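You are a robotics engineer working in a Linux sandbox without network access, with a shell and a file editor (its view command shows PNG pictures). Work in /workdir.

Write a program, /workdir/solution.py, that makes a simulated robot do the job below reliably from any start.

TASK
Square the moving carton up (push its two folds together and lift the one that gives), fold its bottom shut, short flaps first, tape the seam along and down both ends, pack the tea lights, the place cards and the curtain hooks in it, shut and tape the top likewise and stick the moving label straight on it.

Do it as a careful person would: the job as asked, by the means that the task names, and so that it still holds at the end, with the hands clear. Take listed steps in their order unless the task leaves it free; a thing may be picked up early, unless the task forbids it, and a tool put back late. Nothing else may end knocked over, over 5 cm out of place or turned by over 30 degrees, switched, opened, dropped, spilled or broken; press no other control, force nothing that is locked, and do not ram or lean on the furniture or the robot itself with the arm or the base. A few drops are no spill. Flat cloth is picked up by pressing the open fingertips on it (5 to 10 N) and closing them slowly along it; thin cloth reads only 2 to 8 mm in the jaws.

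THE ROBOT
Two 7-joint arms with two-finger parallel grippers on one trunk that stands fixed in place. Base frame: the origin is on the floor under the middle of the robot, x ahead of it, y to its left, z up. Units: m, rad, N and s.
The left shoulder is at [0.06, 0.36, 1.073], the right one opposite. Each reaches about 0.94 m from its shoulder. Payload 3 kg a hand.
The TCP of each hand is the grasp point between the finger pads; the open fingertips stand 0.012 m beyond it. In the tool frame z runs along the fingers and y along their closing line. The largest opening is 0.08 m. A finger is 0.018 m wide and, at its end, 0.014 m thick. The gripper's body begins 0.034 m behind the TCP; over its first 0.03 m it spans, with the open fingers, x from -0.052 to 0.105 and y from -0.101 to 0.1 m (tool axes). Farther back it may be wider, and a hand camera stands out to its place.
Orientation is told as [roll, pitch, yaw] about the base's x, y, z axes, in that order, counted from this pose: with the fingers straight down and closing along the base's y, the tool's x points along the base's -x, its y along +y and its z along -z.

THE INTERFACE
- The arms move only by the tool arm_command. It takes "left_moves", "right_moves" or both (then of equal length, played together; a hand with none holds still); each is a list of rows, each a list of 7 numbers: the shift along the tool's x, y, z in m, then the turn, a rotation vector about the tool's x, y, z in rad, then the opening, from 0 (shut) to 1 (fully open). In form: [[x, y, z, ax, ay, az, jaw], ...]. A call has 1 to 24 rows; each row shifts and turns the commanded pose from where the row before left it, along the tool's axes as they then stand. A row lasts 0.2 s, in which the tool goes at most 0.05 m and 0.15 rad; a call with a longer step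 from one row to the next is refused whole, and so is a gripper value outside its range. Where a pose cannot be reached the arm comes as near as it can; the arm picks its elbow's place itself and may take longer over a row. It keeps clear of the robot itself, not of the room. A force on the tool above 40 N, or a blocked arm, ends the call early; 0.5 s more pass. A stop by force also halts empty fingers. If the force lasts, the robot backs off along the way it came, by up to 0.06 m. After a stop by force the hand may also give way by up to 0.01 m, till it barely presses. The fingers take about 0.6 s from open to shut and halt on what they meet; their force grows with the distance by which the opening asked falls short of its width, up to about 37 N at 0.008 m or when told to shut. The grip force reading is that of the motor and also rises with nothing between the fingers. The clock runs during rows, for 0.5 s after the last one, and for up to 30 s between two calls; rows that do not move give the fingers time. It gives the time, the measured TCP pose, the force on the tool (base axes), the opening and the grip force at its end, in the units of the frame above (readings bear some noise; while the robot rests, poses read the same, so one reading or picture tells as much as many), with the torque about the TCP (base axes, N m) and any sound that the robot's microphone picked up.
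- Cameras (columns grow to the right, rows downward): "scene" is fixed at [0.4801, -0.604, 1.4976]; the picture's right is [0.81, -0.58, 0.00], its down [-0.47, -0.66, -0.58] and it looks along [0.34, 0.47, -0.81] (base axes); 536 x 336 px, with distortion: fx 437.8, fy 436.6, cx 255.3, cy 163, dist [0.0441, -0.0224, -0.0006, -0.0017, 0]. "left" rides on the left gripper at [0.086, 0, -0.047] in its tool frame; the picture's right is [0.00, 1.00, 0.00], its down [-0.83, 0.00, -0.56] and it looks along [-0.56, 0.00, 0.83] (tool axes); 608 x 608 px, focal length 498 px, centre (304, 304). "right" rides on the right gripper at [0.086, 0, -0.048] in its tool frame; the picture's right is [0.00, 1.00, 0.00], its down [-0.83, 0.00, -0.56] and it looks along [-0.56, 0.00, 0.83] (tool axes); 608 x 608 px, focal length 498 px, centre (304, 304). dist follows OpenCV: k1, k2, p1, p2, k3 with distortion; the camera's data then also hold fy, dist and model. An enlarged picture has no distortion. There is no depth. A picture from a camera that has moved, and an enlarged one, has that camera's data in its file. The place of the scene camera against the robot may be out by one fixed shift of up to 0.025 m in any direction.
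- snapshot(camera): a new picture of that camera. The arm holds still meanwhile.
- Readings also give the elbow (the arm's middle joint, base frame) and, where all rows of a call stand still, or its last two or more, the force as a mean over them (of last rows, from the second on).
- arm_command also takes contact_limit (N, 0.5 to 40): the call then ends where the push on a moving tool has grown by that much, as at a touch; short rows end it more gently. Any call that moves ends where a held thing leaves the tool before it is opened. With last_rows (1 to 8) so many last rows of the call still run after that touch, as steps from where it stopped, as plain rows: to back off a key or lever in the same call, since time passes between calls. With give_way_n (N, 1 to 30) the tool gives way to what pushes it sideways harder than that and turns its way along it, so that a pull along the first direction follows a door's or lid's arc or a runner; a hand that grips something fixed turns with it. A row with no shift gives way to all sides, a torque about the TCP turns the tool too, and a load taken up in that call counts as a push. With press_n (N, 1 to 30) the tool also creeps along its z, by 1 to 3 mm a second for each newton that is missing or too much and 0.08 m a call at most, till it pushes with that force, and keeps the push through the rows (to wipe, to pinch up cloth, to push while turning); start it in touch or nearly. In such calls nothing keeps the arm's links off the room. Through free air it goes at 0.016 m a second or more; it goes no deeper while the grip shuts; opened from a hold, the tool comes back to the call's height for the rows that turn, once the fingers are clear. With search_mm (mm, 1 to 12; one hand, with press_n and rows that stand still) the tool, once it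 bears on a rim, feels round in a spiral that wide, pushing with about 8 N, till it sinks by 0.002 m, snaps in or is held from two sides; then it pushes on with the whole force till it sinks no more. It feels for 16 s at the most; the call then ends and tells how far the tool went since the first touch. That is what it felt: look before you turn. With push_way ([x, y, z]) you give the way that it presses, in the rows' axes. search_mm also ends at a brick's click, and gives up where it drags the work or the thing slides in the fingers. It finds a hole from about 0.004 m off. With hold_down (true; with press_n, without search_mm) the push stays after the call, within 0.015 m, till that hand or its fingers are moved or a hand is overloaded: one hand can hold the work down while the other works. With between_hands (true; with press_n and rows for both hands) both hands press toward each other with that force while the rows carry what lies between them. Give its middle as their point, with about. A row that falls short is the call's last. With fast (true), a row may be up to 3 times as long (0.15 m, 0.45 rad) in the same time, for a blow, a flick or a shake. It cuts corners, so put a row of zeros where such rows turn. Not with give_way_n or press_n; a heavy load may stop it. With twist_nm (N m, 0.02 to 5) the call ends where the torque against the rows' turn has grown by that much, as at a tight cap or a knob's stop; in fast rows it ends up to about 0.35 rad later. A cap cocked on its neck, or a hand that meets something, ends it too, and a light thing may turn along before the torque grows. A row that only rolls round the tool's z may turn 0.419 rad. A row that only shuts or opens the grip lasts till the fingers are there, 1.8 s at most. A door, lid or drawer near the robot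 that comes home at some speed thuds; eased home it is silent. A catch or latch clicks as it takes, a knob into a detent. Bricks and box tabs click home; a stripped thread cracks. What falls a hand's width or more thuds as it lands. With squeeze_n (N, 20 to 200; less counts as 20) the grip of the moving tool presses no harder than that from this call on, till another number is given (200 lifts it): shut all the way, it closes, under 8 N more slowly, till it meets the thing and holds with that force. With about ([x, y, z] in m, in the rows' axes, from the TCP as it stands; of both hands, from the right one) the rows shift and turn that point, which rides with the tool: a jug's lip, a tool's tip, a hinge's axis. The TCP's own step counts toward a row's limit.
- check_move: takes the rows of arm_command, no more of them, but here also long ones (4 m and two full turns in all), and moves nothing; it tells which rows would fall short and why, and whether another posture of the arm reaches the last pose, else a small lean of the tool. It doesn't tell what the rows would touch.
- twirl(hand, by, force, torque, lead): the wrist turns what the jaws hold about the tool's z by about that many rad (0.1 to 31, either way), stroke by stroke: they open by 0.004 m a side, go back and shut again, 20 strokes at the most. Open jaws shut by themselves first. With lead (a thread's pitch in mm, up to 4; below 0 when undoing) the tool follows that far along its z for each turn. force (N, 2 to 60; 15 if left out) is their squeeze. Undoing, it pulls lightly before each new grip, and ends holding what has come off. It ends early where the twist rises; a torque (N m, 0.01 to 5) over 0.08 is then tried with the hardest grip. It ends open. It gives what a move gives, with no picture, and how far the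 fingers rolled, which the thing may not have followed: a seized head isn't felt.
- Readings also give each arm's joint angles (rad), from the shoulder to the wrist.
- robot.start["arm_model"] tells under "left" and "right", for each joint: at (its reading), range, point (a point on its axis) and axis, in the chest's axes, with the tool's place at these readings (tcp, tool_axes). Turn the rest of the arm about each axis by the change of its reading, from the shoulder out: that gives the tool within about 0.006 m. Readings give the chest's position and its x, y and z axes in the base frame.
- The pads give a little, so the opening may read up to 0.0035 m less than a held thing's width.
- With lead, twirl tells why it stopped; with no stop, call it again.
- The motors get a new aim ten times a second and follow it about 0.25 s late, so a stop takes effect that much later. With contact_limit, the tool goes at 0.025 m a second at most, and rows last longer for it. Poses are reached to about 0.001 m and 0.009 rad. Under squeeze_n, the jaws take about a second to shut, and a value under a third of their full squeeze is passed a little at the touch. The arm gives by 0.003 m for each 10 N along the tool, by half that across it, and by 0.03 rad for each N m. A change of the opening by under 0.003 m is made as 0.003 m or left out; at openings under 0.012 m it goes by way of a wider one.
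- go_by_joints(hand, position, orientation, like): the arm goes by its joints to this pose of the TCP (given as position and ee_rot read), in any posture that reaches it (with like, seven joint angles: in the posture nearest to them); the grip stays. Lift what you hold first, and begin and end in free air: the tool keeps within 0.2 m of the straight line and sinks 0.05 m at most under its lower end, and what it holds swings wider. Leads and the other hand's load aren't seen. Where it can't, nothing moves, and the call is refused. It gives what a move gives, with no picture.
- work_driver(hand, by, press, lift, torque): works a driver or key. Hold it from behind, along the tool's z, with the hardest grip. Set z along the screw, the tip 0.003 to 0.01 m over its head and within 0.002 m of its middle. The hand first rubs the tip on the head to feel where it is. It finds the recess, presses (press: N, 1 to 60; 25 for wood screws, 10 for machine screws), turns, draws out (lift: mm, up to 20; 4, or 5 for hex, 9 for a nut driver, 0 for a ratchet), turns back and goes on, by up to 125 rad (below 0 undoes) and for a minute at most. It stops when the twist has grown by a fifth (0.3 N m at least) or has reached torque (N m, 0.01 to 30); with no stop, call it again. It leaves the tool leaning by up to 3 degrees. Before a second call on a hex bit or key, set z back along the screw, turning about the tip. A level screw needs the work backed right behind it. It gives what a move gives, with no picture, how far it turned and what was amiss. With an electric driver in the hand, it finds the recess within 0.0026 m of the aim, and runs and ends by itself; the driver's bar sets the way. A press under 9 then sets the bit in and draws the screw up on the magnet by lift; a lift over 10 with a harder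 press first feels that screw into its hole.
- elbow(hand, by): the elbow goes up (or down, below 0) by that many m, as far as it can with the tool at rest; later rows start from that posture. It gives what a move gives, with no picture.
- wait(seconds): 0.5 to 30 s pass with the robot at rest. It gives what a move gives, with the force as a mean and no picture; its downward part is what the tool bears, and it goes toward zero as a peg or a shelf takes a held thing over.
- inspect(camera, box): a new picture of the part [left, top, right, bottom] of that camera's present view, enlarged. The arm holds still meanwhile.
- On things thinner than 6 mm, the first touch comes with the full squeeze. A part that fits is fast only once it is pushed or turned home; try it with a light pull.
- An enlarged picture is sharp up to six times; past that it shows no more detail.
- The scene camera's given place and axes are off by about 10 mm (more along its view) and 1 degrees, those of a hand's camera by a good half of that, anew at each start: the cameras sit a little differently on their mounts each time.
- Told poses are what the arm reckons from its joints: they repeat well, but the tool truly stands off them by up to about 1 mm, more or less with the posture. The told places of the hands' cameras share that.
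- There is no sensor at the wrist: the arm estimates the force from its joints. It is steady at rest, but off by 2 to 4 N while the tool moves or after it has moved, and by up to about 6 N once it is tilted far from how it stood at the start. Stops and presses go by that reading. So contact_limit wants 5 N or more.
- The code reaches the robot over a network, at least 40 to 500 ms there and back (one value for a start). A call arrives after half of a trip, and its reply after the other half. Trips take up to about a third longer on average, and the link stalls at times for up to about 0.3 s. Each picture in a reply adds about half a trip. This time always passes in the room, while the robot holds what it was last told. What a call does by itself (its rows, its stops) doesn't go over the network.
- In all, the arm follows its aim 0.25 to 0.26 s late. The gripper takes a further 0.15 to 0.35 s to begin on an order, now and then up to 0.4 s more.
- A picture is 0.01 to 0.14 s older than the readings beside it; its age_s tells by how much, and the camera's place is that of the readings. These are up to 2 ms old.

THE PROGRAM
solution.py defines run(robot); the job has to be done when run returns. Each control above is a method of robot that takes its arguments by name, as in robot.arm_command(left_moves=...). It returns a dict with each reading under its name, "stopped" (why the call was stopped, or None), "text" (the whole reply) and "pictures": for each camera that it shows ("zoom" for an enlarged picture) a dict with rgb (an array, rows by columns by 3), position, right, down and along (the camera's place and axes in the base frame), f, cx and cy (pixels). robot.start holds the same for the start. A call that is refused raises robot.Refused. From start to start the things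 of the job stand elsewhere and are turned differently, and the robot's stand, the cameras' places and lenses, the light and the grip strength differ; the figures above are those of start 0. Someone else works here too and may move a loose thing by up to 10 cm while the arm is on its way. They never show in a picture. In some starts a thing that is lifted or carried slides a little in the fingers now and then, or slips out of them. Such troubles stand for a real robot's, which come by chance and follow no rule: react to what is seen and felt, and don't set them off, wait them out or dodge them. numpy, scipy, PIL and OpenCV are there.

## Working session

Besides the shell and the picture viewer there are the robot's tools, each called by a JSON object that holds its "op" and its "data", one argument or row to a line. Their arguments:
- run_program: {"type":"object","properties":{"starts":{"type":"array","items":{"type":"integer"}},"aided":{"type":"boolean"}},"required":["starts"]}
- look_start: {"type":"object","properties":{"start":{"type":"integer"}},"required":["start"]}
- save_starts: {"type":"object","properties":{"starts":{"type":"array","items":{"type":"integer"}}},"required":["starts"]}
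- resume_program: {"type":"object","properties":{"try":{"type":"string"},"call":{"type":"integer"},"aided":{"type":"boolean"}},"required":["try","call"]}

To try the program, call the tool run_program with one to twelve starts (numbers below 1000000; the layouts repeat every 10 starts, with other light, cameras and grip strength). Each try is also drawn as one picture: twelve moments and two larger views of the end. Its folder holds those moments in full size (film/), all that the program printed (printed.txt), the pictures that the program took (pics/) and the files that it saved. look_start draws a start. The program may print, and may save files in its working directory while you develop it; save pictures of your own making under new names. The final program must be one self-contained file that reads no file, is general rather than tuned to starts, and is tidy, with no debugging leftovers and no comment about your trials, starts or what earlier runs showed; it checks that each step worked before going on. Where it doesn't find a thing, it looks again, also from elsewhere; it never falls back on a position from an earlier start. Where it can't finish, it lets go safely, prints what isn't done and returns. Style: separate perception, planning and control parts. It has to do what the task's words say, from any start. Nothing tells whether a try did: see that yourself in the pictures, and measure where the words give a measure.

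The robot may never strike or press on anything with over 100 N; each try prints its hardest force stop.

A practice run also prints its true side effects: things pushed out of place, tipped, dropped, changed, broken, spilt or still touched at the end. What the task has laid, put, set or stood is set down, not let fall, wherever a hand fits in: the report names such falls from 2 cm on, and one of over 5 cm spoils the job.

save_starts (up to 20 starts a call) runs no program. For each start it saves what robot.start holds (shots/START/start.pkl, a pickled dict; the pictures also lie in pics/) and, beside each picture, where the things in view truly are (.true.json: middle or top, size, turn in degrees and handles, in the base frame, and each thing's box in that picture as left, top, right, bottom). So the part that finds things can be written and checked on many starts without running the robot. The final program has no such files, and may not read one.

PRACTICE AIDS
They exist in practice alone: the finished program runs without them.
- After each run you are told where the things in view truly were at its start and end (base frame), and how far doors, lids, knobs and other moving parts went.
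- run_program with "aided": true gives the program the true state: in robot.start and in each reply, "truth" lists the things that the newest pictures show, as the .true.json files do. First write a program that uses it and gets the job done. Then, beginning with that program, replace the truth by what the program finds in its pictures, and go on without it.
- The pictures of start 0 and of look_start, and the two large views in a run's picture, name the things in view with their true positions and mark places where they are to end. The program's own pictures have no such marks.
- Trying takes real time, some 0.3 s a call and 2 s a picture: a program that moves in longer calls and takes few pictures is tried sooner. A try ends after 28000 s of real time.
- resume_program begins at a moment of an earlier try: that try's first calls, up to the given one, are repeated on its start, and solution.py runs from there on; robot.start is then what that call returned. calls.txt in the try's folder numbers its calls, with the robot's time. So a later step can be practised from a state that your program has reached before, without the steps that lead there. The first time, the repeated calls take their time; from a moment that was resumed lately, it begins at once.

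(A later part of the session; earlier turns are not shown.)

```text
truly, at the start (base frame, m): moving carton middle [0.714, -0.177, 0.742], turned -83.0 degrees; tea lights middle [0.664, 0.078, 0.77], turned -12.0 degrees; moving carton inside top [0.67, -0.183, 0.823], turned -83.0 degrees; place cards middle [0.652, 0.199, 0.764], turned -98.0 degrees; curtain hooks middle [0.736, 0.189, 0.766], turned -89.0 degrees; moving label middle [0.863, 0.13, 0.824], turned -94.0 degrees; black felt board middle [0.784, 0.145, 0.744], turned -94.0 degrees; moving carton front bottom flap middle [0.624, -0.188, 0.742], turned to 0.0 degrees (shut 90.0, open 0.0); moving carton left bottom flap middle [0.624, -0.158, 0.748], turned to 0.0 degrees (shut 90.0, open 0.0); moving carton back bottom flap middle [0.642, -0.347, 0.751], turned to 0.0 degrees (shut 90.0, open 0.0); moving carton right bottom flap middle [0.65, -0.376, 0.745], turned to -0.0 degrees (shut 90.0, open 0.0); moving carton left wall middle [0.711, -0.147, 0.748], turned to 2.0 degrees (shut 90.0, open 0.0); label feeder middle [0.889, 0.128, 0.786], turned -94.0 degrees; moving carton back wall middle [0.733, -0.336, 0.751], turned to 178.0 degrees (shut 90.0, open 0.0); moving carton right wall middle [0.737, -0.366, 0.745], turned to 2.0 degrees (shut 90.0, open 0.0); moving carton left top flap middle [0.798, -0.137, 0.748], turned to 0.0 degrees (shut 90.0, open 0.0)
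truly, at the end (base frame, m): moving carton middle [0.764, -0.076, 0.854], turned -96.0 degrees; tea lights middle [0.635, 0.09, 0.77], turned -124.0 degrees; place cards middle [0.652, 0.199, 0.764], turned -98.0 degrees; curtain hooks middle [0.736, 0.189, 0.766], turned -89.0 degrees; moving label middle [0.863, 0.13, 0.824], turned -94.0 degrees; moving carton right wall middle [0.757, -0.158, 0.965], turned to 89.9 degrees (shut 90.0, open 0.0); moving carton right top flap middle [0.67, -0.15, 0.965], turned to -0.0 degrees (shut 90.0, open 0.0); moving carton right bottom flap middle [0.806, -0.162, 0.925], turned to 87.1 degrees (shut 90.0, open 0.0); moving carton front top flap middle [0.673, -0.069, 0.854], turned to 1.5 degrees (shut 90.0, open 0.0); moving carton back wall middle [0.75, -0.239, 0.853], turned to 90.1 degrees (shut 90.0, open 0.0); moving carton back bottom flap middle [0.83, -0.215, 0.854], turned to 49.3 degrees (shut 90.0, open 0.0); moving carton back top flap middle [0.659, -0.23, 0.853], turned to 1.5 degrees (shut 90.0, open 0.0); moving carton front bottom flap middle [0.839, -0.113, 0.854], turned to 49.4 degrees (shut 90.0, open 0.0); moving carton left bottom flap middle [0.806, -0.161, 0.782], turned to 87.1 degrees (shut 90.0, open 0.0); moving carton left wall middle [0.757, -0.157, 0.742], turned to 89.9 degrees (shut 90.0, open 0.0); moving carton left top flap middle [0.67, -0.15, 0.742], turned to 0.6 degrees (shut 90.0, open 0.0)
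truly, parts that move: moving carton front bottom flap turns from 90 (shut) to 0 (open) degrees: 0 at the start, -0.8 to 90.3 on the way, 49.4 at the end; moving carton left bottom flap turns from 90 (shut) to 0 (open) degrees: 0 at the start, 0 to 98.4 on the way, 87.1 at the end; moving carton back bottom flap turns from 90 (shut) to 0 (open) degrees: 0 at the start, -5.6 to 90.3 on the way, 49.3 at the end; moving carton right bottom flap turns from 90 (shut) to 0 (open) degrees: -0 at the start, -0 to 97.3 on the way, 87.1 at the end; moving carton left wall turns from 90 (shut) to 0 (open) degrees: 2 at the start, 2 to 135 on the way, 89.9 at the end; moving carton back wall turns from 90 (shut) to 0 (open) degrees: 178 at the start, 45 to 178 on the way, 90.1 at the end; moving carton right wall turns from 90 (shut) to 0 (open) degrees: 2 at the start, 2 to 135 on the way, 89.9 at the end; moving carton left top flap turns from 90 (shut) to 0 (open) degrees: 0 at the start, 0 to 0.6 on the way, 0.6 at the end
FAILED Trouble('the left hand fell short by 0.205 m and 20 degrees') [('splay', 1119), ('together', 815), ('move', 1310)] [ 0.6  0.3 -0.1  1.5 -0.   1.   0.1] [ 2.9 -1.  -1.9  0.7 -0.7  1.9 -1.6]

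start 34: the program ran to its end; ended at 291 s after 115 calls; force stops 0; side effects: moving carton front bottom is still touched; picture: runs/071_start34/film.png
truly, at the start (base frame, m): moving carton middle [0.797, -0.275, 0.742], turned -94.0 degrees; tea lights middle [0.705, -0.086, 0.77], turned -3.0 degrees; moving carton inside top [0.752, -0.272, 0.823], turned -94.0 degrees; place cards middle [0.674, 0.031, 0.764], turned -89.0 degrees; curtain hooks middle [0.759, 0.034, 0.766], turned -80.0 degrees; moving label middle [0.893, -0.003, 0.824], turned -85.0 degrees; moving carton back bottom flap middle [0.695, -0.428, 0.751], turned to 0.0 degrees (shut 90.0, open 0.0); moving carton right bottom flap middle [0.697, -0.459, 0.745], turned to -0.0 degrees (shut 90.0, open 0.0); moving carton front bottom flap middle [0.705, -0.269, 0.742], turned to 0.0 degrees (shut 90.0, open 0.0); moving carton left bottom flap middle [0.711, -0.239, 0.748], turned to 0.0 degrees (shut 90.0, open 0.0); black felt board middle [0.812, -0.001, 0.744], turned -85.0 degrees; moving carton back wall middle [0.786, -0.435, 0.751], turned to 178.0 degrees (shut 90.0, open 0.0)
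truly, at the end (base frame, m): moving carton middle [0.665, -0.193, 0.871], turned -177.0 degrees; tea lights middle [0.705, -0.086, 0.77], turned -3.0 degrees; moving carton inside top [0.669, -0.274, 0.916], turned -177.0 degrees; place cards middle [0.674, 0.031, 0.764], turned -89.0 degrees; curtain hooks middle [0.759, 0.034, 0.766], turned -80.0 degrees; moving label middle [0.893, -0.003, 0.824], turned -85.0 degrees; moving carton front bottom flap middle [0.667, -0.23, 0.938], turned to 66.7 degrees (shut 90.0, open 0.0); moving carton right bottom flap middle [0.6, -0.276, 0.919], turned to 89.0 degrees (shut 90.0, open 0.0); moving carton left bottom flap middle [0.742, -0.272, 0.92], turned to 87.6 degrees (shut 90.0, open 0.0); moving carton back bottom flap middle [0.678, -0.357, 0.963], turned to -1.4 degrees (shut 90.0, open 0.0); moving carton right wall middle [0.56, -0.28, 0.871], turned to 91.6 degrees (shut 90.0, open 0.0); moving carton back wall middle [0.678, -0.356, 0.871], turned to 88.4 degrees (shut 90.0, open 0.0); moving carton front top flap middle [0.665, -0.194, 0.78], turned to 2.3 degrees (shut 90.0, open 0.0); moving carton right top flap middle [0.56, -0.279, 0.784], turned to -0.0 degrees (shut 90.0, open 0.0); moving carton left top flap middle [0.783, -0.269, 0.784], turned to 0.0 degrees (shut 90.0, open 0.0); moving carton back top flap middle [0.678, -0.356, 0.78], turned to 0.5 degrees (shut 90.0, open 0.0)
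truly, parts that move: moving carton back bottom flap turns from 90 (shut) to 0 (open) degrees: 0 at the start, -4.6 to 0.2 on the way, -1.4 at the end; moving carton right bottom flap turns from 90 (shut) to 0 (open) degrees: -0 at the start, -0 to 97.9 on the way, 89 at the end; moving carton front bottom flap turns from 90 (shut) to 0 (open) degrees: 0 at the start, -0.9 to 68.9 on the way, 66.7 at the end; moving carton left bottom flap turns from 90 (shut) to 0 (open) degrees: 0 at the start, 0 to 98.6 on the way, 87.6 at the end; moving carton back wall turns from 90 (shut) to 0 (open) degrees: 178 at the start, 45 to 178 on the way, 88.4 at the end; moving carton left wall turns from 90 (shut) to 0 (open) degrees: 2 at the start, 2 to 135 on the way, 91.6 at the end; moving carton right wall turns from 90 (shut) to 0 (open) degrees: 2 at the start, 2 to 135 on the way, 91.6 at the end; moving carton back top flap turns from 90 (shut) to 0 (open) degrees: 0 at the start, -0.2 to 4.1 on the way, 0.5 at the end
FAILED Trouble('the left hand fell short by 0.024 m and 6 degrees') [('fold_flaps', 1031), ('fold_long_flaps', 1013), ('move', 1310)] [ 0.7  1.3 -0.   0.4  0.3  1.2 -0.8] [ 0.9 -0.6 -0.9  2.  -0.3  1.

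start 35: the program ran to its end; ended at 78 s after 44 calls; force stops 1, the hardest at 49 N; side effects: tape gun is still touched; picture: runs/071_start35/film.png
truly, at the start (base frame, m): moving carton middle [0.721, -0.08, 0.742], turned -79.0 degrees; tea lights middle [0.681, 0.113, 0.77], turned -5.0 degrees; moving carton inside top [0.678, -0.089, 0.823], turned -79.0 degrees; place cards middle [0.655, 0.232, 0.764], turned -91.0 degrees; curtain hooks middle [0.74, 0.232, 0.766], turned -82.0 degrees; moving label middle [0.872, 0.188, 0.824], turned -87.0 degrees; moving carton back bottom flap middle [0.662, -0.255, 0.751], turned to 0.0 degrees (shut 90.0, open 0.0); moving carton front bottom flap middle [0.632, -0.098, 0.742], turned to 0.0 degrees (shut 90.0, open 0.0); moving carton right bottom flap middle [0.671, -0.283, 0.745], turned to -0.0 degrees (shut 90.0, open 0.0); moving carton left bottom flap middle [0.63, -0.067, 0.748], turned to 0.0 degrees (shut 90.0, open 0.0); moving carton back wall middle [0.752, -0.237, 0.751], turned to 178.0 degrees (shut 90.0, open 0.0); moving carton right wall middle [0.757, -0.267, 0.745], turned to 2.0 degrees (shut 90.0, open 0.0); moving carton left wall middle [0.716, -0.051, 0.748], turned to 2.0 degrees (shut 90.0, open 0.0); black felt board middle [0.792, 0.194, 0.744], turned -87.0 degrees; red tape gun middle [0.749, -0.439, 0.769], turned -24.0 degrees; moving carton back top flap middle [0.841, -0.22, 0.751], turned to 0.0 degrees (shut 90.0, open 0.0)
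truly, at the end (base frame, m): moving carton middle [0.655, -0.16, 0.742], turned -96.0 degrees; tea lights middle [0.681, 0.113, 0.77], turned -5.0 degrees; moving carton inside top [0.611, -0.155, 0.823], turned -96.0 degrees; curtain hooks middle [0.74, 0.232, 0.766], turned -82.0 degrees; moving label middle [0.872, 0.188, 0.824], turned -87.0 degrees; moving carton left wall middle [0.659, -0.13, 0.748], turned to 2.0 degrees (shut 90.0, open 0.0); moving carton left bottom flap middle [0.572, -0.121, 0.748], turned to 0.0 degrees (shut 90.0, open 0.0); moving carton left top flap middle [0.746, -0.139, 0.748], turned to 0.0 degrees (shut 90.0, open 0.0); moving carton back wall middle [0.639, -0.319, 0.751], turned to 178.0 degrees (shut 90.0, open 0.0); red tape gun middle [0.755, -0.485, 0.773], turned -22.0 degrees; moving carton front bottom flap middle [0.565, -0.15, 0.742], turned to 0.1 degrees (shut 90.0, open 0.0); moving carton back top flap middle [0.73, -0.328, 0.751], turned to 0.2 degrees (shut 90.0, open 0.0); moving carton front top flap middle [0.746, -0.169, 0.742], turned to 0.1 degrees (shut 90.0, open 0.0); moving carton back bottom flap middle [0.548, -0.309, 0.751], turned to 0.0 degrees (shut 90.0, open 0.0); black felt board middle [0.792, 0.194, 0.744], turned -87.0 degrees; label feeder middle [0.898, 0.19, 0.786], turned -87.0 degrees
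truly, parts that move: moving carton back bottom flap turns from 90 (shut) to 0 (open) degrees: 0 at the start, 0 to 0 on the way, 0 at the end; moving carton front bottom flap turns from 90 (shut) to 0 (open) degrees: 0 at the start, 0 to 0.1 on the way, 0.1 at the end; moving carton right bottom flap turns from 90 (shut) to 0 (open) degrees: -0 at the start, -0 to -0 on the way, -0 at the end; moving carton left bottom flap turns from 90 (shut) to 0 (open) degrees: 0 at the start, 0 to 0 on the way, 0 at the end; moving carton back wall turns from 90 (shut) to 0 (open) degrees: 178 at the start, 178 to 178 on the way, 178 at the end; moving carton right wall turns from 90 (shut) to 0 (open) degrees: 2 at the start, 2 to 2 on the way, 2 at the end; moving carton left wall turns from 90 (shut) to 0 (open) degrees: 2 at the start, 2 to 2 on the way, 2 at the end; moving carton back top flap turns from 90 (shut) to 0 (open) degrees: 0 at the start, 0 to 0.2 on the way, 0.2 at the end
FAILED Trouble('the arm stopped: stopped in row 11 (right hand): the force on the tool passed its limit at 49 N (the readings are from after the stop); the commanded pose is now the measured one') [('

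start 36: the program ran to its end; ended at 78 s after 49 calls; force stops 1, the hardest at 40 N; side effects: moving carton is still touched; moving carton right is still touched; moving carton back is still touched; moving carton left is still touched; picture: runs/071_start36/film.png
truly, at the start (base frame, m): moving carton middle [0.717, -0.151, 0.742], turned -67.0 degrees; tea lights middle [0.668, 0.057, 0.77], turned -5.0 degrees; moving carton inside top [0.676, -0.168, 0.823], turned -67.0 degrees; place cards middle [0.642, 0.176, 0.764], turned -91.0 degrees; curtain hooks middle [0.727, 0.175, 0.766], turned -82.0 degrees; moving label middle [0.859, 0.132, 0.824], turned -87.0 degrees; moving carton left bottom flap middle [0.625, -0.157, 0.748], turned to 0.0 degrees (shut 90.0, open 0.0); moving carton front bottom flap middle [0.633, -0.186, 0.742], turned to 0.0 degrees (shut 90.0, open 0.0); moving carton back bottom flap middle [0.694, -0.334, 0.751], turned to 0.0 degrees (shut 90.0, open 0.0); moving carton left wall middle [0.706, -0.123, 0.748], turned to 2.0 degrees (shut 90.0, open 0.0); moving carton right bottom flap middle [0.71, -0.36, 0.745], turned to -0.0 degrees (shut 90.0, open 0.0); moving carton back wall middle [0.779, -0.299, 0.751], turned to 178.0 degrees (shut 90.0, open 0.0); moving carton right wall middle [0.79, -0.327, 0.745], turned to 2.0 degrees (shut 90.0, open 0.0); moving carton left top flap middle [0.787, -0.09, 0.748], turned to 0.0 degrees (shut 90.0, open 0.0); moving carton front top flap middle [0.802, -0.116, 0.742], turned to 0.0 degrees (shut 90.0, open 0.0); black felt board middle [0.779, 0.138, 0.744], turned -87.0 degrees
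truly, at the end (base frame, m): moving carton middle [0.608, -0.153, 0.747], turned -73.0 degrees; tea lights middle [0.668, 0.057, 0.77], turned -5.0 degrees; moving carton inside top [0.564, -0.162, 0.829], turned -73.0 degrees; moving label middle [0.859, 0.132, 0.824], turned -87.0 degrees; moving carton left wall middle [0.598, -0.121, 0.767], turned to 12.6 degrees (shut 90.0, open 0.0); moving carton back wall middle [0.653, -0.3, 0.794], turned to 167.4 degrees (shut 90.0, open 0.0); moving carton left top flap middle [0.681, -0.095, 0.767], turned to 0.0 degrees (shut 90.0, open 0.0); moving carton left bottom flap middle [0.514, -0.147, 0.767], turned to 0.0 degrees (shut 90.0, open 0.0); moving carton right bottom flap middle [0.579, -0.358, 0.774], turned to -0.0 degrees (shut 90.0, open 0.0); red tape gun middle [0.771, -0.497, 0.769], turned 10.0 degrees; moving carton front top flap middle [0.695, -0.126, 0.747], turned to 0.1 degrees (shut 90.0, open 0.0); moving carton back bottom flap middle [0.566, -0.327, 0.794], turned to 0.0 degrees (shut 90.0, open 0.0); moving carton back top flap middle [0.74, -0.273, 0.794], turned to 0.0 degrees (shut 90.0, open 0.0); moving carton front bottom flap middle [0.52, -0.18, 0.747], turned to 0.1 degrees (shut 90.0, open 0.0); black felt board middle [0.779, 0.138, 0.744], turned -87.0 degrees; label feeder middle [0.885, 0.133, 0.786], turned -87.0 degrees
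truly, parts that move: moving carton left bottom flap turns from 90 (shut) to 0 (open) degrees: 0 at the start, 0 to 0 on the way, 0 at the end; moving carton front bottom flap turns from 90 (shut) to 0 (open) degrees: 0 at the start, 0 to 0.1 on the way, 0.1 at the end; moving carton back bottom flap turns from 90 (shut) to 0 (open) degrees: 0 at the start, 0 to 0 on the way, 0 at the end; moving carton left wall turns from 90 (shut) to 0 (open) degrees: 2 at the start, 2 to 12.6 on the way, 12.6 at the end; moving carton right bottom flap turns from 90 (shut) to 0 (open) degrees: -0 at the start, -0 to -0 on the way, -0 at the end; moving carton back wall turns from 90 (shut) to 0 (open) degrees: 178 at the start, 167.4 to 178 on the way, 167.4 at the end; moving carton right wall turns from 90 (shut) to 0 (open) degrees: 2 at the start, 2 to 2 on the way, 2 at the end; moving carton left top flap turns from 90 (shut) to 0 (open) degrees: 0 at the start, 0 to 0 on the way, 0 at the end
FAILED Trouble('the arm stopped: stopped in row 15 (left hand): the force on the tool passed its limit at 40 N (the readings are from after the stop); the commanded pose is now the measured one') [('s

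start 37: the program ran to its end; ended at 544 s after 216 calls; force stops 0; side effects: none; picture: runs/071_start37/film.png
truly, at the start (base frame, m): moving carton middle [0.733, -0.238, 0.742], turned -98.0 degrees; tea lights middle [0.66, -0.034, 0.77], turned -4.0 degrees; moving carton inside top [0.689, -0.232, 0.823], turned -98.0 degrees; place cards middle [0.632, 0.084, 0.764], turned -90.0 degrees; curtain hooks middle [0.718, 0.085, 0.766], turned -81.0 degrees; moving label middle [0.851, 0.044, 0.824], turned -86.0 degrees; moving carton back bottom flap middle [0.621, -0.383, 0.751], turned to 0.0 degrees (shut 90.0, open 0.0); moving carton right bottom flap middle [0.62, -0.414, 0.745], turned to -0.0 degrees (shut 90.0, open 0.0); moving carton back wall middle [0.711, -0.396, 0.751], turned to 178.0 degrees (shut 90.0, open 0.0); moving carton right wall middle [0.707, -0.426, 0.745], turned to 2.0 degrees (shut 90.0, open 0.0); moving carton front bottom flap middle [0.643, -0.225, 0.742], turned to 0.0 degrees (shut 90.0, open 0.0); moving carton left bottom flap middle [0.651, -0.196, 0.748], turned to 0.0 degrees (shut 90.0, open 0.0); moving carton left wall middle [0.737, -0.208, 0.748], turned to 2.0 degrees (shut 90.0, open 0.0); moving carton back top flap middle [0.802, -0.409, 0.751], turned to 0.0 degrees (shut 90.0, open 0.0); black felt board middle [0.77, 0.049, 0.744], turned -86.0 degrees; moving carton front top flap middle [0.824, -0.25, 0.742], turned to 0.0 degrees (shut 90.0, open 0.0)
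truly, at the end (base frame, m): moving carton middle [0.667, -0.146, 0.792], turned -7.0 degrees; tea lights middle [0.595, -0.224, 0.768], turned -98.0 degrees; moving carton inside top [0.657, -0.227, 0.748], turned -7.0 degrees; place cards middle [0.632, 0.084, 0.764], turned -90.0 degrees; curtain hooks middle [0.718, 0.085, 0.766], turned -81.0 degrees; moving label middle [0.851, 0.044, 0.824], turned -86.0 degrees; moving carton back top flap middle [0.652, -0.328, 0.879], turned to -28.0 degrees (shut 90.0, open 0.0); moving carton front top flap middle [0.669, -0.127, 0.879], turned to -28.1 degrees (shut 90.0, open 0.0); moving carton left top flap middle [0.549, -0.215, 0.88], turned to 0.0 degrees (shut 90.0, open 0.0); moving carton right top flap middle [0.772, -0.24, 0.88], turned to -0.4 degrees (shut 90.0, open 0.0); moving carton back wall middle [0.654, -0.309, 0.792], turned to 92.4 degrees (shut 90.0, open 0.0); moving carton left wall middle [0.549, -0.215, 0.792], turned to 87.6 degrees (shut 90.0, open 0.0); moving carton right wall middle [0.772, -0.24, 0.792], turned to 87.6 degrees (shut 90.0, open 0.0); moving carton back bottom flap middle [0.659, -0.269, 0.742], turned to 90.0 degrees (shut 90.0, open 0.0); moving carton front bottom flap middle [0.662, -0.186, 0.742], turned to 90.1 degrees (shut 90.0, open 0.0); moving carton left bottom flap middle [0.59, -0.218, 0.745], turned to 89.8 degrees (shut 90.0, open 0.0)
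truly, parts that move: moving carton back bottom flap turns from 90 (shut) to 0 (open) degrees: 0 at the start, -3.5 to 90.3 on the way, 90 at the end; moving carton right bottom flap turns from 90 (shut) to 0 (open) degrees: -0 at the start, -0 to 97.9 on the way, 89.8 at the end; moving carton back wall turns from 90 (shut) to 0 (open) degrees: 178 at the start, 45 to 178 on the way, 92.4 at the end; moving carton right wall turns from 90 (shut) to 0 (open) degrees: 2 at the start, 2 to 135 on the way, 87.6 at the end; moving carton front bottom flap turns from 90 (shut) to 0 (open) degrees: 0 at the start, -0.8 to 90.3 on the way, 90.1 at the end; moving carton left bottom flap turns from 90 (shut) to 0 (open) degrees: 0 at the start, 0 to 98.6 on the way, 89.8 at the end; moving carton left wall turns from 90 (shut) to 0 (open) degrees: 2 at the start, 2 to 135 on the way, 87.6 at the end; moving carton back top flap turns from 90 (shut) to 0 (open) degrees: 0 at the start, -59 to 4.5 on the way, -28 at the end
FAILED Trouble('the left arm cannot get there: it found no way there; nothing moved') [('pack', 1182), ('park', 899), ('swing', 839)] [ 0.2 -0.5 -0.4  2.3 -0.2  1.3 -0.1] [-1.8 -1.1  1.6  1.9  1.4  1.

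start 38: the program ran to its end; ended at 1003 s after 362 calls; force stops 0; side effects: none; picture: runs/071_start38/film.png
truly, at the start (base frame, m): moving carton middle [0.71, -0.219, 0.742], turned -95.0 degrees; tea lights middle [0.635, 0.021, 0.77], turned -7.0 degrees; moving carton inside top [0.666, -0.215, 0.823], turned -95.0 degrees; place cards middle [0.614, 0.14, 0.764], turned -93.0 degrees; curtain hooks middle [0.699, 0.136, 0.766], turned -84.0 degrees; moving label middle [0.83, 0.088, 0.824], turned -89.0 degrees; moving carton front bottom flap middle [0.619, -0.211, 0.742], turned to 0.0 degrees (shut 90.0, open 0.0); moving carton left bottom flap middle [0.626, -0.181, 0.748], turned to 0.0 degrees (shut 90.0, open 0.0); moving carton back bottom flap middle [0.606, -0.37, 0.751], turned to 0.0 degrees (shut 90.0, open 0.0); black felt board middle [0.749, 0.097, 0.744], turned -89.0 degrees; moving carton right bottom flap middle [0.607, -0.4, 0.745], turned to -0.0 degrees (shut 90.0, open 0.0); moving carton left wall middle [0.713, -0.188, 0.748], turned to 2.0 degrees (shut 90.0, open 0.0); moving carton back wall middle [0.697, -0.378, 0.751], turned to 178.0 degrees (shut 90.0, open 0.0); label feeder middle [0.856, 0.088, 0.786], turned -89.0 degrees; moving carton right wall middle [0.694, -0.408, 0.745], turned to 2.0 degrees (shut 90.0, open 0.0); moving carton left top flap middle [0.8, -0.196, 0.748], turned to 0.0 degrees (shut 90.0, open 0.0)
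truly, at the end (base frame, m): moving carton middle [0.645, -0.118, 0.792], turned -3.0 degrees; moving label middle [0.652, -0.159, 0.845], turned -93.0 degrees; moving carton front top flap middle [0.643, -0.159, 0.843], turned to 90.2 degrees (shut 90.0, open 0.0); moving carton left top flap middle [0.573, -0.195, 0.839], turned to 89.9 degrees (shut 90.0, open 0.0); moving carton back top flap middle [0.645, -0.241, 0.843], turned to 90.0 degrees (shut 90.0, open 0.0)
truly, parts that move: moving carton front bottom flap turns from 90 (shut) to 0 (open) degrees: 0 at the start, -1.1 to 90.3 on the way, 90 at the end; moving carton left bottom flap turns from 90 (shut) to 0 (open) degrees: 0 at the start, 0 to 98.8 on the way, 89.7 at the end; moving carton back bottom flap turns from 90 (shut) to 0 (open) degrees: 0 at the start, -5.9 to 90.3 on the way, 90 at the end; moving carton right bottom flap turns from 90 (shut) to 0 (open) degrees: -0 at the start, -0 to 97.8 on the way, 89.7 at the end; moving carton left wall turns from 90 (shut) to 0 (open) degrees: 2 at the start, 2 to 135 on the way, 87.6 at the end; moving carton back wall turns from 90 (shut) to 0 (open) degrees: 178 at the start, 45 to 178 on the way, 92.4 at the end; moving carton right wall turns from 90 (shut) to 0 (open) degrees: 2 at the start, 2 to 135 on the way, 87.6 at the end; moving carton left top flap turns from 90 (shut) to 0 (open) degrees: 0 at the start, 0 to 97.5 on the way, 89.9 at the end
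   #357 label:1211  r F[-1 -3 12] e[0 1 4]

start 39: the program ran to its end; ended at 110 s after 60 calls; force stops 1, the hardest at 43 N; side effects: none; picture: runs/071_start39/film.png
truly, at the start (base frame, m): moving carton middle [0.725, -0.131, 0.742], turned -89.0 degrees; tea lights middle [0.657, 0.054, 0.77], turned -5.0 degrees; moving carton inside top [0.68, -0.131, 0.823], turned -89.0 degrees; place cards middle [0.631, 0.172, 0.764], turned -91.0 degrees; curtain hooks middle [0.716, 0.172, 0.766], turned -82.0 degrees; moving label middle [0.848, 0.129, 0.824], turned -87.0 degrees; moving carton back bottom flap middle [0.637, -0.292, 0.751], turned to 0.0 degrees (shut 90.0, open 0.0); moving carton right bottom flap middle [0.641, -0.322, 0.745], turned to -0.0 degrees (shut 90.0, open 0.0); moving carton back wall middle [0.728, -0.29, 0.751], turned to 178.0 degrees (shut 90.0, open 0.0); black felt board middle [0.768, 0.135, 0.744], turned -87.0 degrees; moving carton front bottom flap middle [0.633, -0.132, 0.742], turned to 0.0 degrees (shut 90.0, open 0.0); moving carton left bottom flap middle [0.637, -0.102, 0.748], turned to 0.0 degrees (shut 90.0, open 0.0); moving carton right wall middle [0.728, -0.321, 0.745], turned to 2.0 degrees (shut 90.0, open 0.0); moving carton left wall middle [0.724, -0.1, 0.748], turned to 2.0 degrees (shut 90.0, open 0.0); moving carton back top flap middle [0.819, -0.289, 0.751], turned to 0.0 degrees (shut 90.0, open 0.0); label feeder middle [0.874, 0.13, 0.786], turned -87.0 degrees
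truly, at the end (base frame, m): moving carton middle [0.55, -0.193, 0.87], turned -136.0 degrees; tea lights middle [0.657, 0.054, 0.77], turned -5.0 degrees; moving carton inside top [0.606, -0.252, 0.915], turned -136.0 degrees; place cards middle [0.631, 0.172, 0.764], turned -91.0 degrees; curtain hooks middle [0.716, 0.172, 0.766], turned -82.0 degrees; moving label middle [0.848, 0.129, 0.824], turned -87.0 degrees; moving carton back bottom flap middle [0.655, -0.318, 0.963], turned to -0.0 degrees (shut 90.0, open 0.0); moving carton front bottom flap middle [0.549, -0.192, 0.961], turned to -1.1 degrees (shut 90.0, open 0.0); moving carton left bottom flap middle [0.683, -0.178, 0.958], turned to 0.0 degrees (shut 90.0, open 0.0); moving carton right bottom flap middle [0.521, -0.333, 0.958], turned to -0.0 degrees (shut 90.0, open 0.0); moving carton back wall middle [0.655, -0.319, 0.871], turned to 94.0 degrees (shut 90.0, open 0.0); moving carton left wall middle [0.683, -0.178, 0.871], turned to 86.0 degrees (shut 90.0, open 0.0); moving carton right wall middle [0.522, -0.334, 0.871], turned to 86.0 degrees (shut 90.0, open 0.0); moving carton front top flap middle [0.544, -0.188, 0.78], turned to -12.4 degrees (shut 90.0, open 0.0); moving carton back top flap middle [0.656, -0.319, 0.78], turned to 0.4 degrees (shut 90.0, open 0.0); moving carton left top flap middle [0.684, -0.179, 0.783], turned to 0.0 degrees (shut 90.0, open 0.0)
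truly, parts that move: moving carton back bottom flap turns from 90 (shut) to 0 (open) degrees: 0 at the start, 0 to 0 on the way, -0 at the end; moving carton right bottom flap turns from 90 (shut) to 0 (open) degrees: -0 at the start, -0 to -0 on the way, -0 at the end; moving carton back wall turns from 90 (shut) to 0 (open) degrees: 178 at the start, 45 to 178 on the way, 94 at the end; moving carton front bottom flap turns from 90 (shut) to 0 (open) degrees: 0 at the start, -3.7 to 0.1 on the way, -1.1 at the end; moving carton left bottom flap turns from 90 (shut) to 0 (open) degrees: 0 at the start, 0 to 0 on the way, 0 at the end; moving carton right wall turns from 90 (shut) to 0 (open) degrees: 2 at the start, 2 to 135 on the way, 86 at the end; moving carton left wall turns from 90 (shut) to 0 (open) degrees: 2 at the start, 2 to 135 on the way, 86 at the end; moving carton back top flap turns from 90 (shut) to 0 (open) degrees: 0 at the start, 0 to 0.4 on the way, 0.4 at the end
FAILED Trouble('the arm stopped: stopped (left hand): the force on the tool passed its limit at 43 N (the readings are from after the stop); the commanded pose is now the measured one') [('square_up',
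```

```bash
cd /workdir; for s in 30 31 39; do echo "--- $s"; grep -A30 "== 1" runs/071_start$s/log.txt | cut -c1-175 | sed 's/square_up//; s/ tea .*\[/ tea [/' | grep -v drag_flat | head -22; done; sed -n 936,962p runs/071_start30/solution.py | cut -c1-110
```

```text
--- 30
== 1 square the carton up (call 16, 20 s)
  flat (0.732 -0.207 0.740|-4) guess (0.732 -0.207 0.740|-4)
  flat (0.697 -0.216 0.740|-12) guess (0.692 -0.217 0.740|-14)
  flat (0.689 -0.216 0.740|-12) guess (0.687 -0.216 0.740|-12)
   #36 :942  | p17 c[ 0.706 -0.138  0.742] y-102 t0 w[2, 2] tea [0.657, 0.07] 
   #38 :945  | p18 c[ 0.706 -0.138  0.742] y-102 t0 w[2, 2] tea [0.657, 0.07] 
   #40 :946  l F[ 3 27  4] e[ 6 15  0] r F[ -4 -27   1] e[ -2 -15   1] | p19 c[ 0.709 -0.138  0.742] y-102 t0 w[2, 2] tea [0.657, 0.07] 
   #43 :947  | p20 c[ 0.704 -0.152  0.742] y-102 t0 w[34, 34] tea [0.657, 0.07] 
   #46 :950  | p21 c[ 0.594 -0.128  0.903] y-72 t34 w[84, 84] tea [0.657, 0.07] 
   #48 :951  l F[-10  15   1] e[-3  5  1] r F[ 10 -18  -4] e[  3 -11   0] | p22 c[ 0.716 -0.182  0.915] y-40 t71 w[135, 135] tea [0.657, 0.07] 
   #50 :953  l F[-14  22   1] e[-4  8  0] r F[ 14 -24  -4] e[  5 -16   0] | p23 c[ 0.716 -0.183  0.914] y-40 t71 w[135, 135] tea [0.657, 0.07] 
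   #52 :954  l F[-4 19  5] e[2 9 1] r F[  4 -21  -8] e[  2 -13  -3] | p24 c[ 0.583 -0.208  0.903] y-69 t40 w[135, 135] tea [0.657, 0.07] 
   #54 :955  l F[-10  29  10] e[ 0 13  3] r F[  2 -25  22] e[  3 -11  10] | p25 c[ 0.595 -0.209  0.799] y-66 t31 w[135, 135] tea [0.657, 0.07] 
   #56 :956  | p26 c[ 0.588 -0.195  0.742] y-69 t0 w[92, 92] tea [0.657, 0.07] 
   #58 :957  | p27 c[ 0.588 -0.195  0.742] y-69 t0 w[92, 92] tea [0.657, 0.07] 
  carton (0.510 -0.221 0.793|111) off [-94 103] corner 88 [None, None, None, -1] tilt 0
== 2 turn the carton to the working place (call 63, 110 s)
FAILED Trouble('the arm stopped: stopped in row 11 (right hand): the force on the tool passed its limit at 40 N (the readings are from after the stop); the commanded pose is n
--- 31
== 1 square the carton up (call 16, 17 s)
  flat (0.732 -0.220 0.740|-3) guess (0.732 -0.220 0.740|-3)
  flat (0.733 -0.227 0.740|-3) guess (0.732 -0.230 0.740|-3)
   #29 :942  | p15 c[ 0.737 -0.147  0.742] y-93 t0 w[2, 2] tea [0.671, 0.053] 
   #31 :945  | p16 c[ 0.737 -0.147  0.742] y-93 t0 w[2, 2] tea [0.671, 0.053] 
   #33 :946  l F[-2 28  3] e[ 5 15  0] r F[ -1 -28  -1] e[ -1 -16   2] | p17 c[ 0.738 -0.148  0.742] y-93 t0 w[2, 2] tea [0.671, 0.053] 
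   #36 :947  l F[-1  7  0] e[1 3 0] | p18 c[ 0.733 -0.161  0.742] y-93 t0 w[34, 34] tea [0.671, 0.053] 
   #39 :950  | p19 c[ 0.673 -0.202  0.888] y-66 t41 w[84, 84] tea [0.671, 0.053] 
   #41 :951  l F[-8 29 -2] e[ 2 14 -2] r F[  5 -28  -7] e[  3 -18   0] | p20 c[ 0.735 -0.258  0.909] y-73 t102 w[114, 114] tea [0.671, 0.053] 
   #43 :953  l F[-8 32 -1] e[ 3 15 -2] r F[  5 -32  -7] e[  3 -20   0] | p21 c[ 0.736 -0.261  0.91 ] y-74 t104 w[117, 117] tea [0.671, 0.053] 
   #45 :954  l F[-1  8  1] e[ 1  5 -1] r F[  1 -11  -8] e[ 0 -5 -1] | p22 c[ 0.642 -0.272  0.879] y-75 t58 w[133, 133] tea [0.671, 0.053] 
   #47 :955  l F[-1 11  0] e[ 2  7 -3] r F[  0 -12  -3] e[ 1 -6  1] | p23 c[ 0.593 -0.292  0.796] y-74 t28 w[135, 135] tea [0.671, 0.053] 
   #49 :956  | p24 c[ 0.27  -0.203  0.208] y-111 t141 w[] tea [0.671, 0.059] thud
   #51 :957  r F[ 0  0 -8] e[ 0  0 -1] | p25 c[ 0.27  -0.203  0.208] y-111 t141 w[] tea [0.671, 0.059] 
  carton (0.303 -0.278 0.793|69) off [-213  300] corner 45 [None, None, None, None] tilt 141
== 2 turn the carton to the working place (call 56, 86 s)
  carton (0.302 -0.278 0.793|68) off [-356 -150] corner 45 [None, None, None, None] tilt 141
  carton (0.302 -0.278 0.793|68) off [-356 -150] corner 45 [None, None, None, None] tilt 142
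  carton (0.301 -0.279 0.793|67) off [-358 -151] corner 45 [None, None, None, None] tilt 142
FAILED Trouble('the carton does not stay at the working place') [('turn_to_work', 978)] [ 0.9 -0.1 -0.3  1.8  0.   1.2 -0.4] [ 0.9 -0.5 -0.8  2.1 -0.3  1.3 -0.7]
--- 39
== 1 square the carton up (call 16, 22 s)
  flat (0.726 -0.211 0.740|1) guess (0.726 -0.211 0.740|1)
  flat (0.659 -0.229 0.740|-12) guess (0.656 -0.231 0.740|-14)
  flat (0.661 -0.230 0.740|-16) guess (0.659 -0.229 0.740|-17)
   #36 :942  | p17 c[ 0.683 -0.153  0.742] y-106 t0 w[2, 2] tea [0.657, 0.054] 
   #38 :945  | p18 c[ 0.683 -0.153  0.742] y-106 t0 w[2, 2] tea [0.657, 0.054] 
   #40 :946  l F[ 9 26  3] e[ 7 15  0] r F[-10 -29  -2] e[ -3 -15   0] | p19 c[ 0.682 -0.152  0.742] y-106 t0 w[2, 2] tea [0.657, 0.054] 
   #43 :947  l F[3 6 3] e[2 3 0] | p20 c[ 0.677 -0.165  0.742] y-106 t0 w[34, 34] tea [0.657, 0.054] 
   #46 :950  | p21 c[ 0.624 -0.12   0.904] y-75 t34 w[84, 84] tea [0.657, 0.054] 
   #48 :951  l F[-3  6  1] e[1 1 0] | p22 c[ 0.636 -0.165  0.901] y-76 t48 w[135, 135] tea [0.657, 0.054] 
   #50 :953  l F[-6 14  0] e[1 5 0] r F[  5 -11  -4] e[ 3 -7  0] | p23 c[ 0.637 -0.166  0.901] y-76 t48 w[135, 135] tea [0.657, 0.054] 
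   #52 :954  l F[-5 14  1] e[ 2  6 -1] r F[  2 -12  -3] e[ 3 -6 -1] | p24 c[ 0.559 -0.184  0.985] y-124 t90 w[135, 135] tea [0.657, 0.054] 
   #54 :955  l F[-5 13  1] e[ 2  6 -1] r F[  3 -12  -1] e[ 2 -7  0] | p25 c[ 0.559 -0.185  0.875] y-124 t90 w[135, 135] tea [0.657, 0.054] 
   #56 :956  | p26 c[ 0.559 -0.152  0.871] y-113 t90 w[99, 99] tea [0.657, 0.054] 
   #58 :957  | p27 c[ 0.559 -0.152  0.871] y-113 t90 w[99, 99] tea [0.657, 0.054] 
FAILED Trouble('the arm stopped: stopped (left hand): the force on the tool passed its limit at 43 N (the readings are from after the stop); the commanded pose is now the meas
            goal = plan_flat_place(self.flat, self.scene)
            if np.allclose(goal, self.flat):
                break
            self.drag_flat(goal)
            self.see_flat()
        flat, wide = self.flat, FLAT_WIDTH + 0.011
        arms.together([flat_grip(flat, wide + 0.01, height=0.14), flat_grip(flat, wide, height=0.016)],
                      jaws={'left': 0.6, 'right': 0.0}, hold=3)
        arms.trim()
        arms.together([flat_grip(flat, wide)], speed=0.008)
        arms.together([flat_grip(flat, 0.347)], speed=0.003)
        arms.together([flat_grip(flat, 0.347, lift=0.085)], speed=0.003)
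        spot = plan_standing_spot(self.work, self.scene)
        path = opening_path(flat, spot)
        arms.together(path[:6], speed=0.012, turn_speed=4.5)
        arms.together(path[6:], speed=0.008)
        firm = diagonal(OVERFOLD) - 0.009
        arms.together([level_grip(spot, ROLLING_HEIGHT, firm, 0)], speed=0.003, hold=2)
        arms.together([level_grip(spot, ROLLING_HEIGHT, firm, roll) for roll in span(10, 90, 10)], turn_speed=
        arms.together([level_grip(spot, STANDING + 0.003, firm)], speed=0.012, hold=2)
        arms.together([level_grip(spot, STANDING + 0.001, diagonal(90) + 0.012)], speed=0.008, hold=2)
        arms.together([level_grip(spot, STANDING + 0.2, diagonal(90) + 0.03, 60)], slack=0.05)
        self.park()
        self.see_carton(guess=Carton(spot @ shift(z=STANDING) @ rz(54)))

    def turn_to_work(self, slack=0.012):
        arms = self.arms
```

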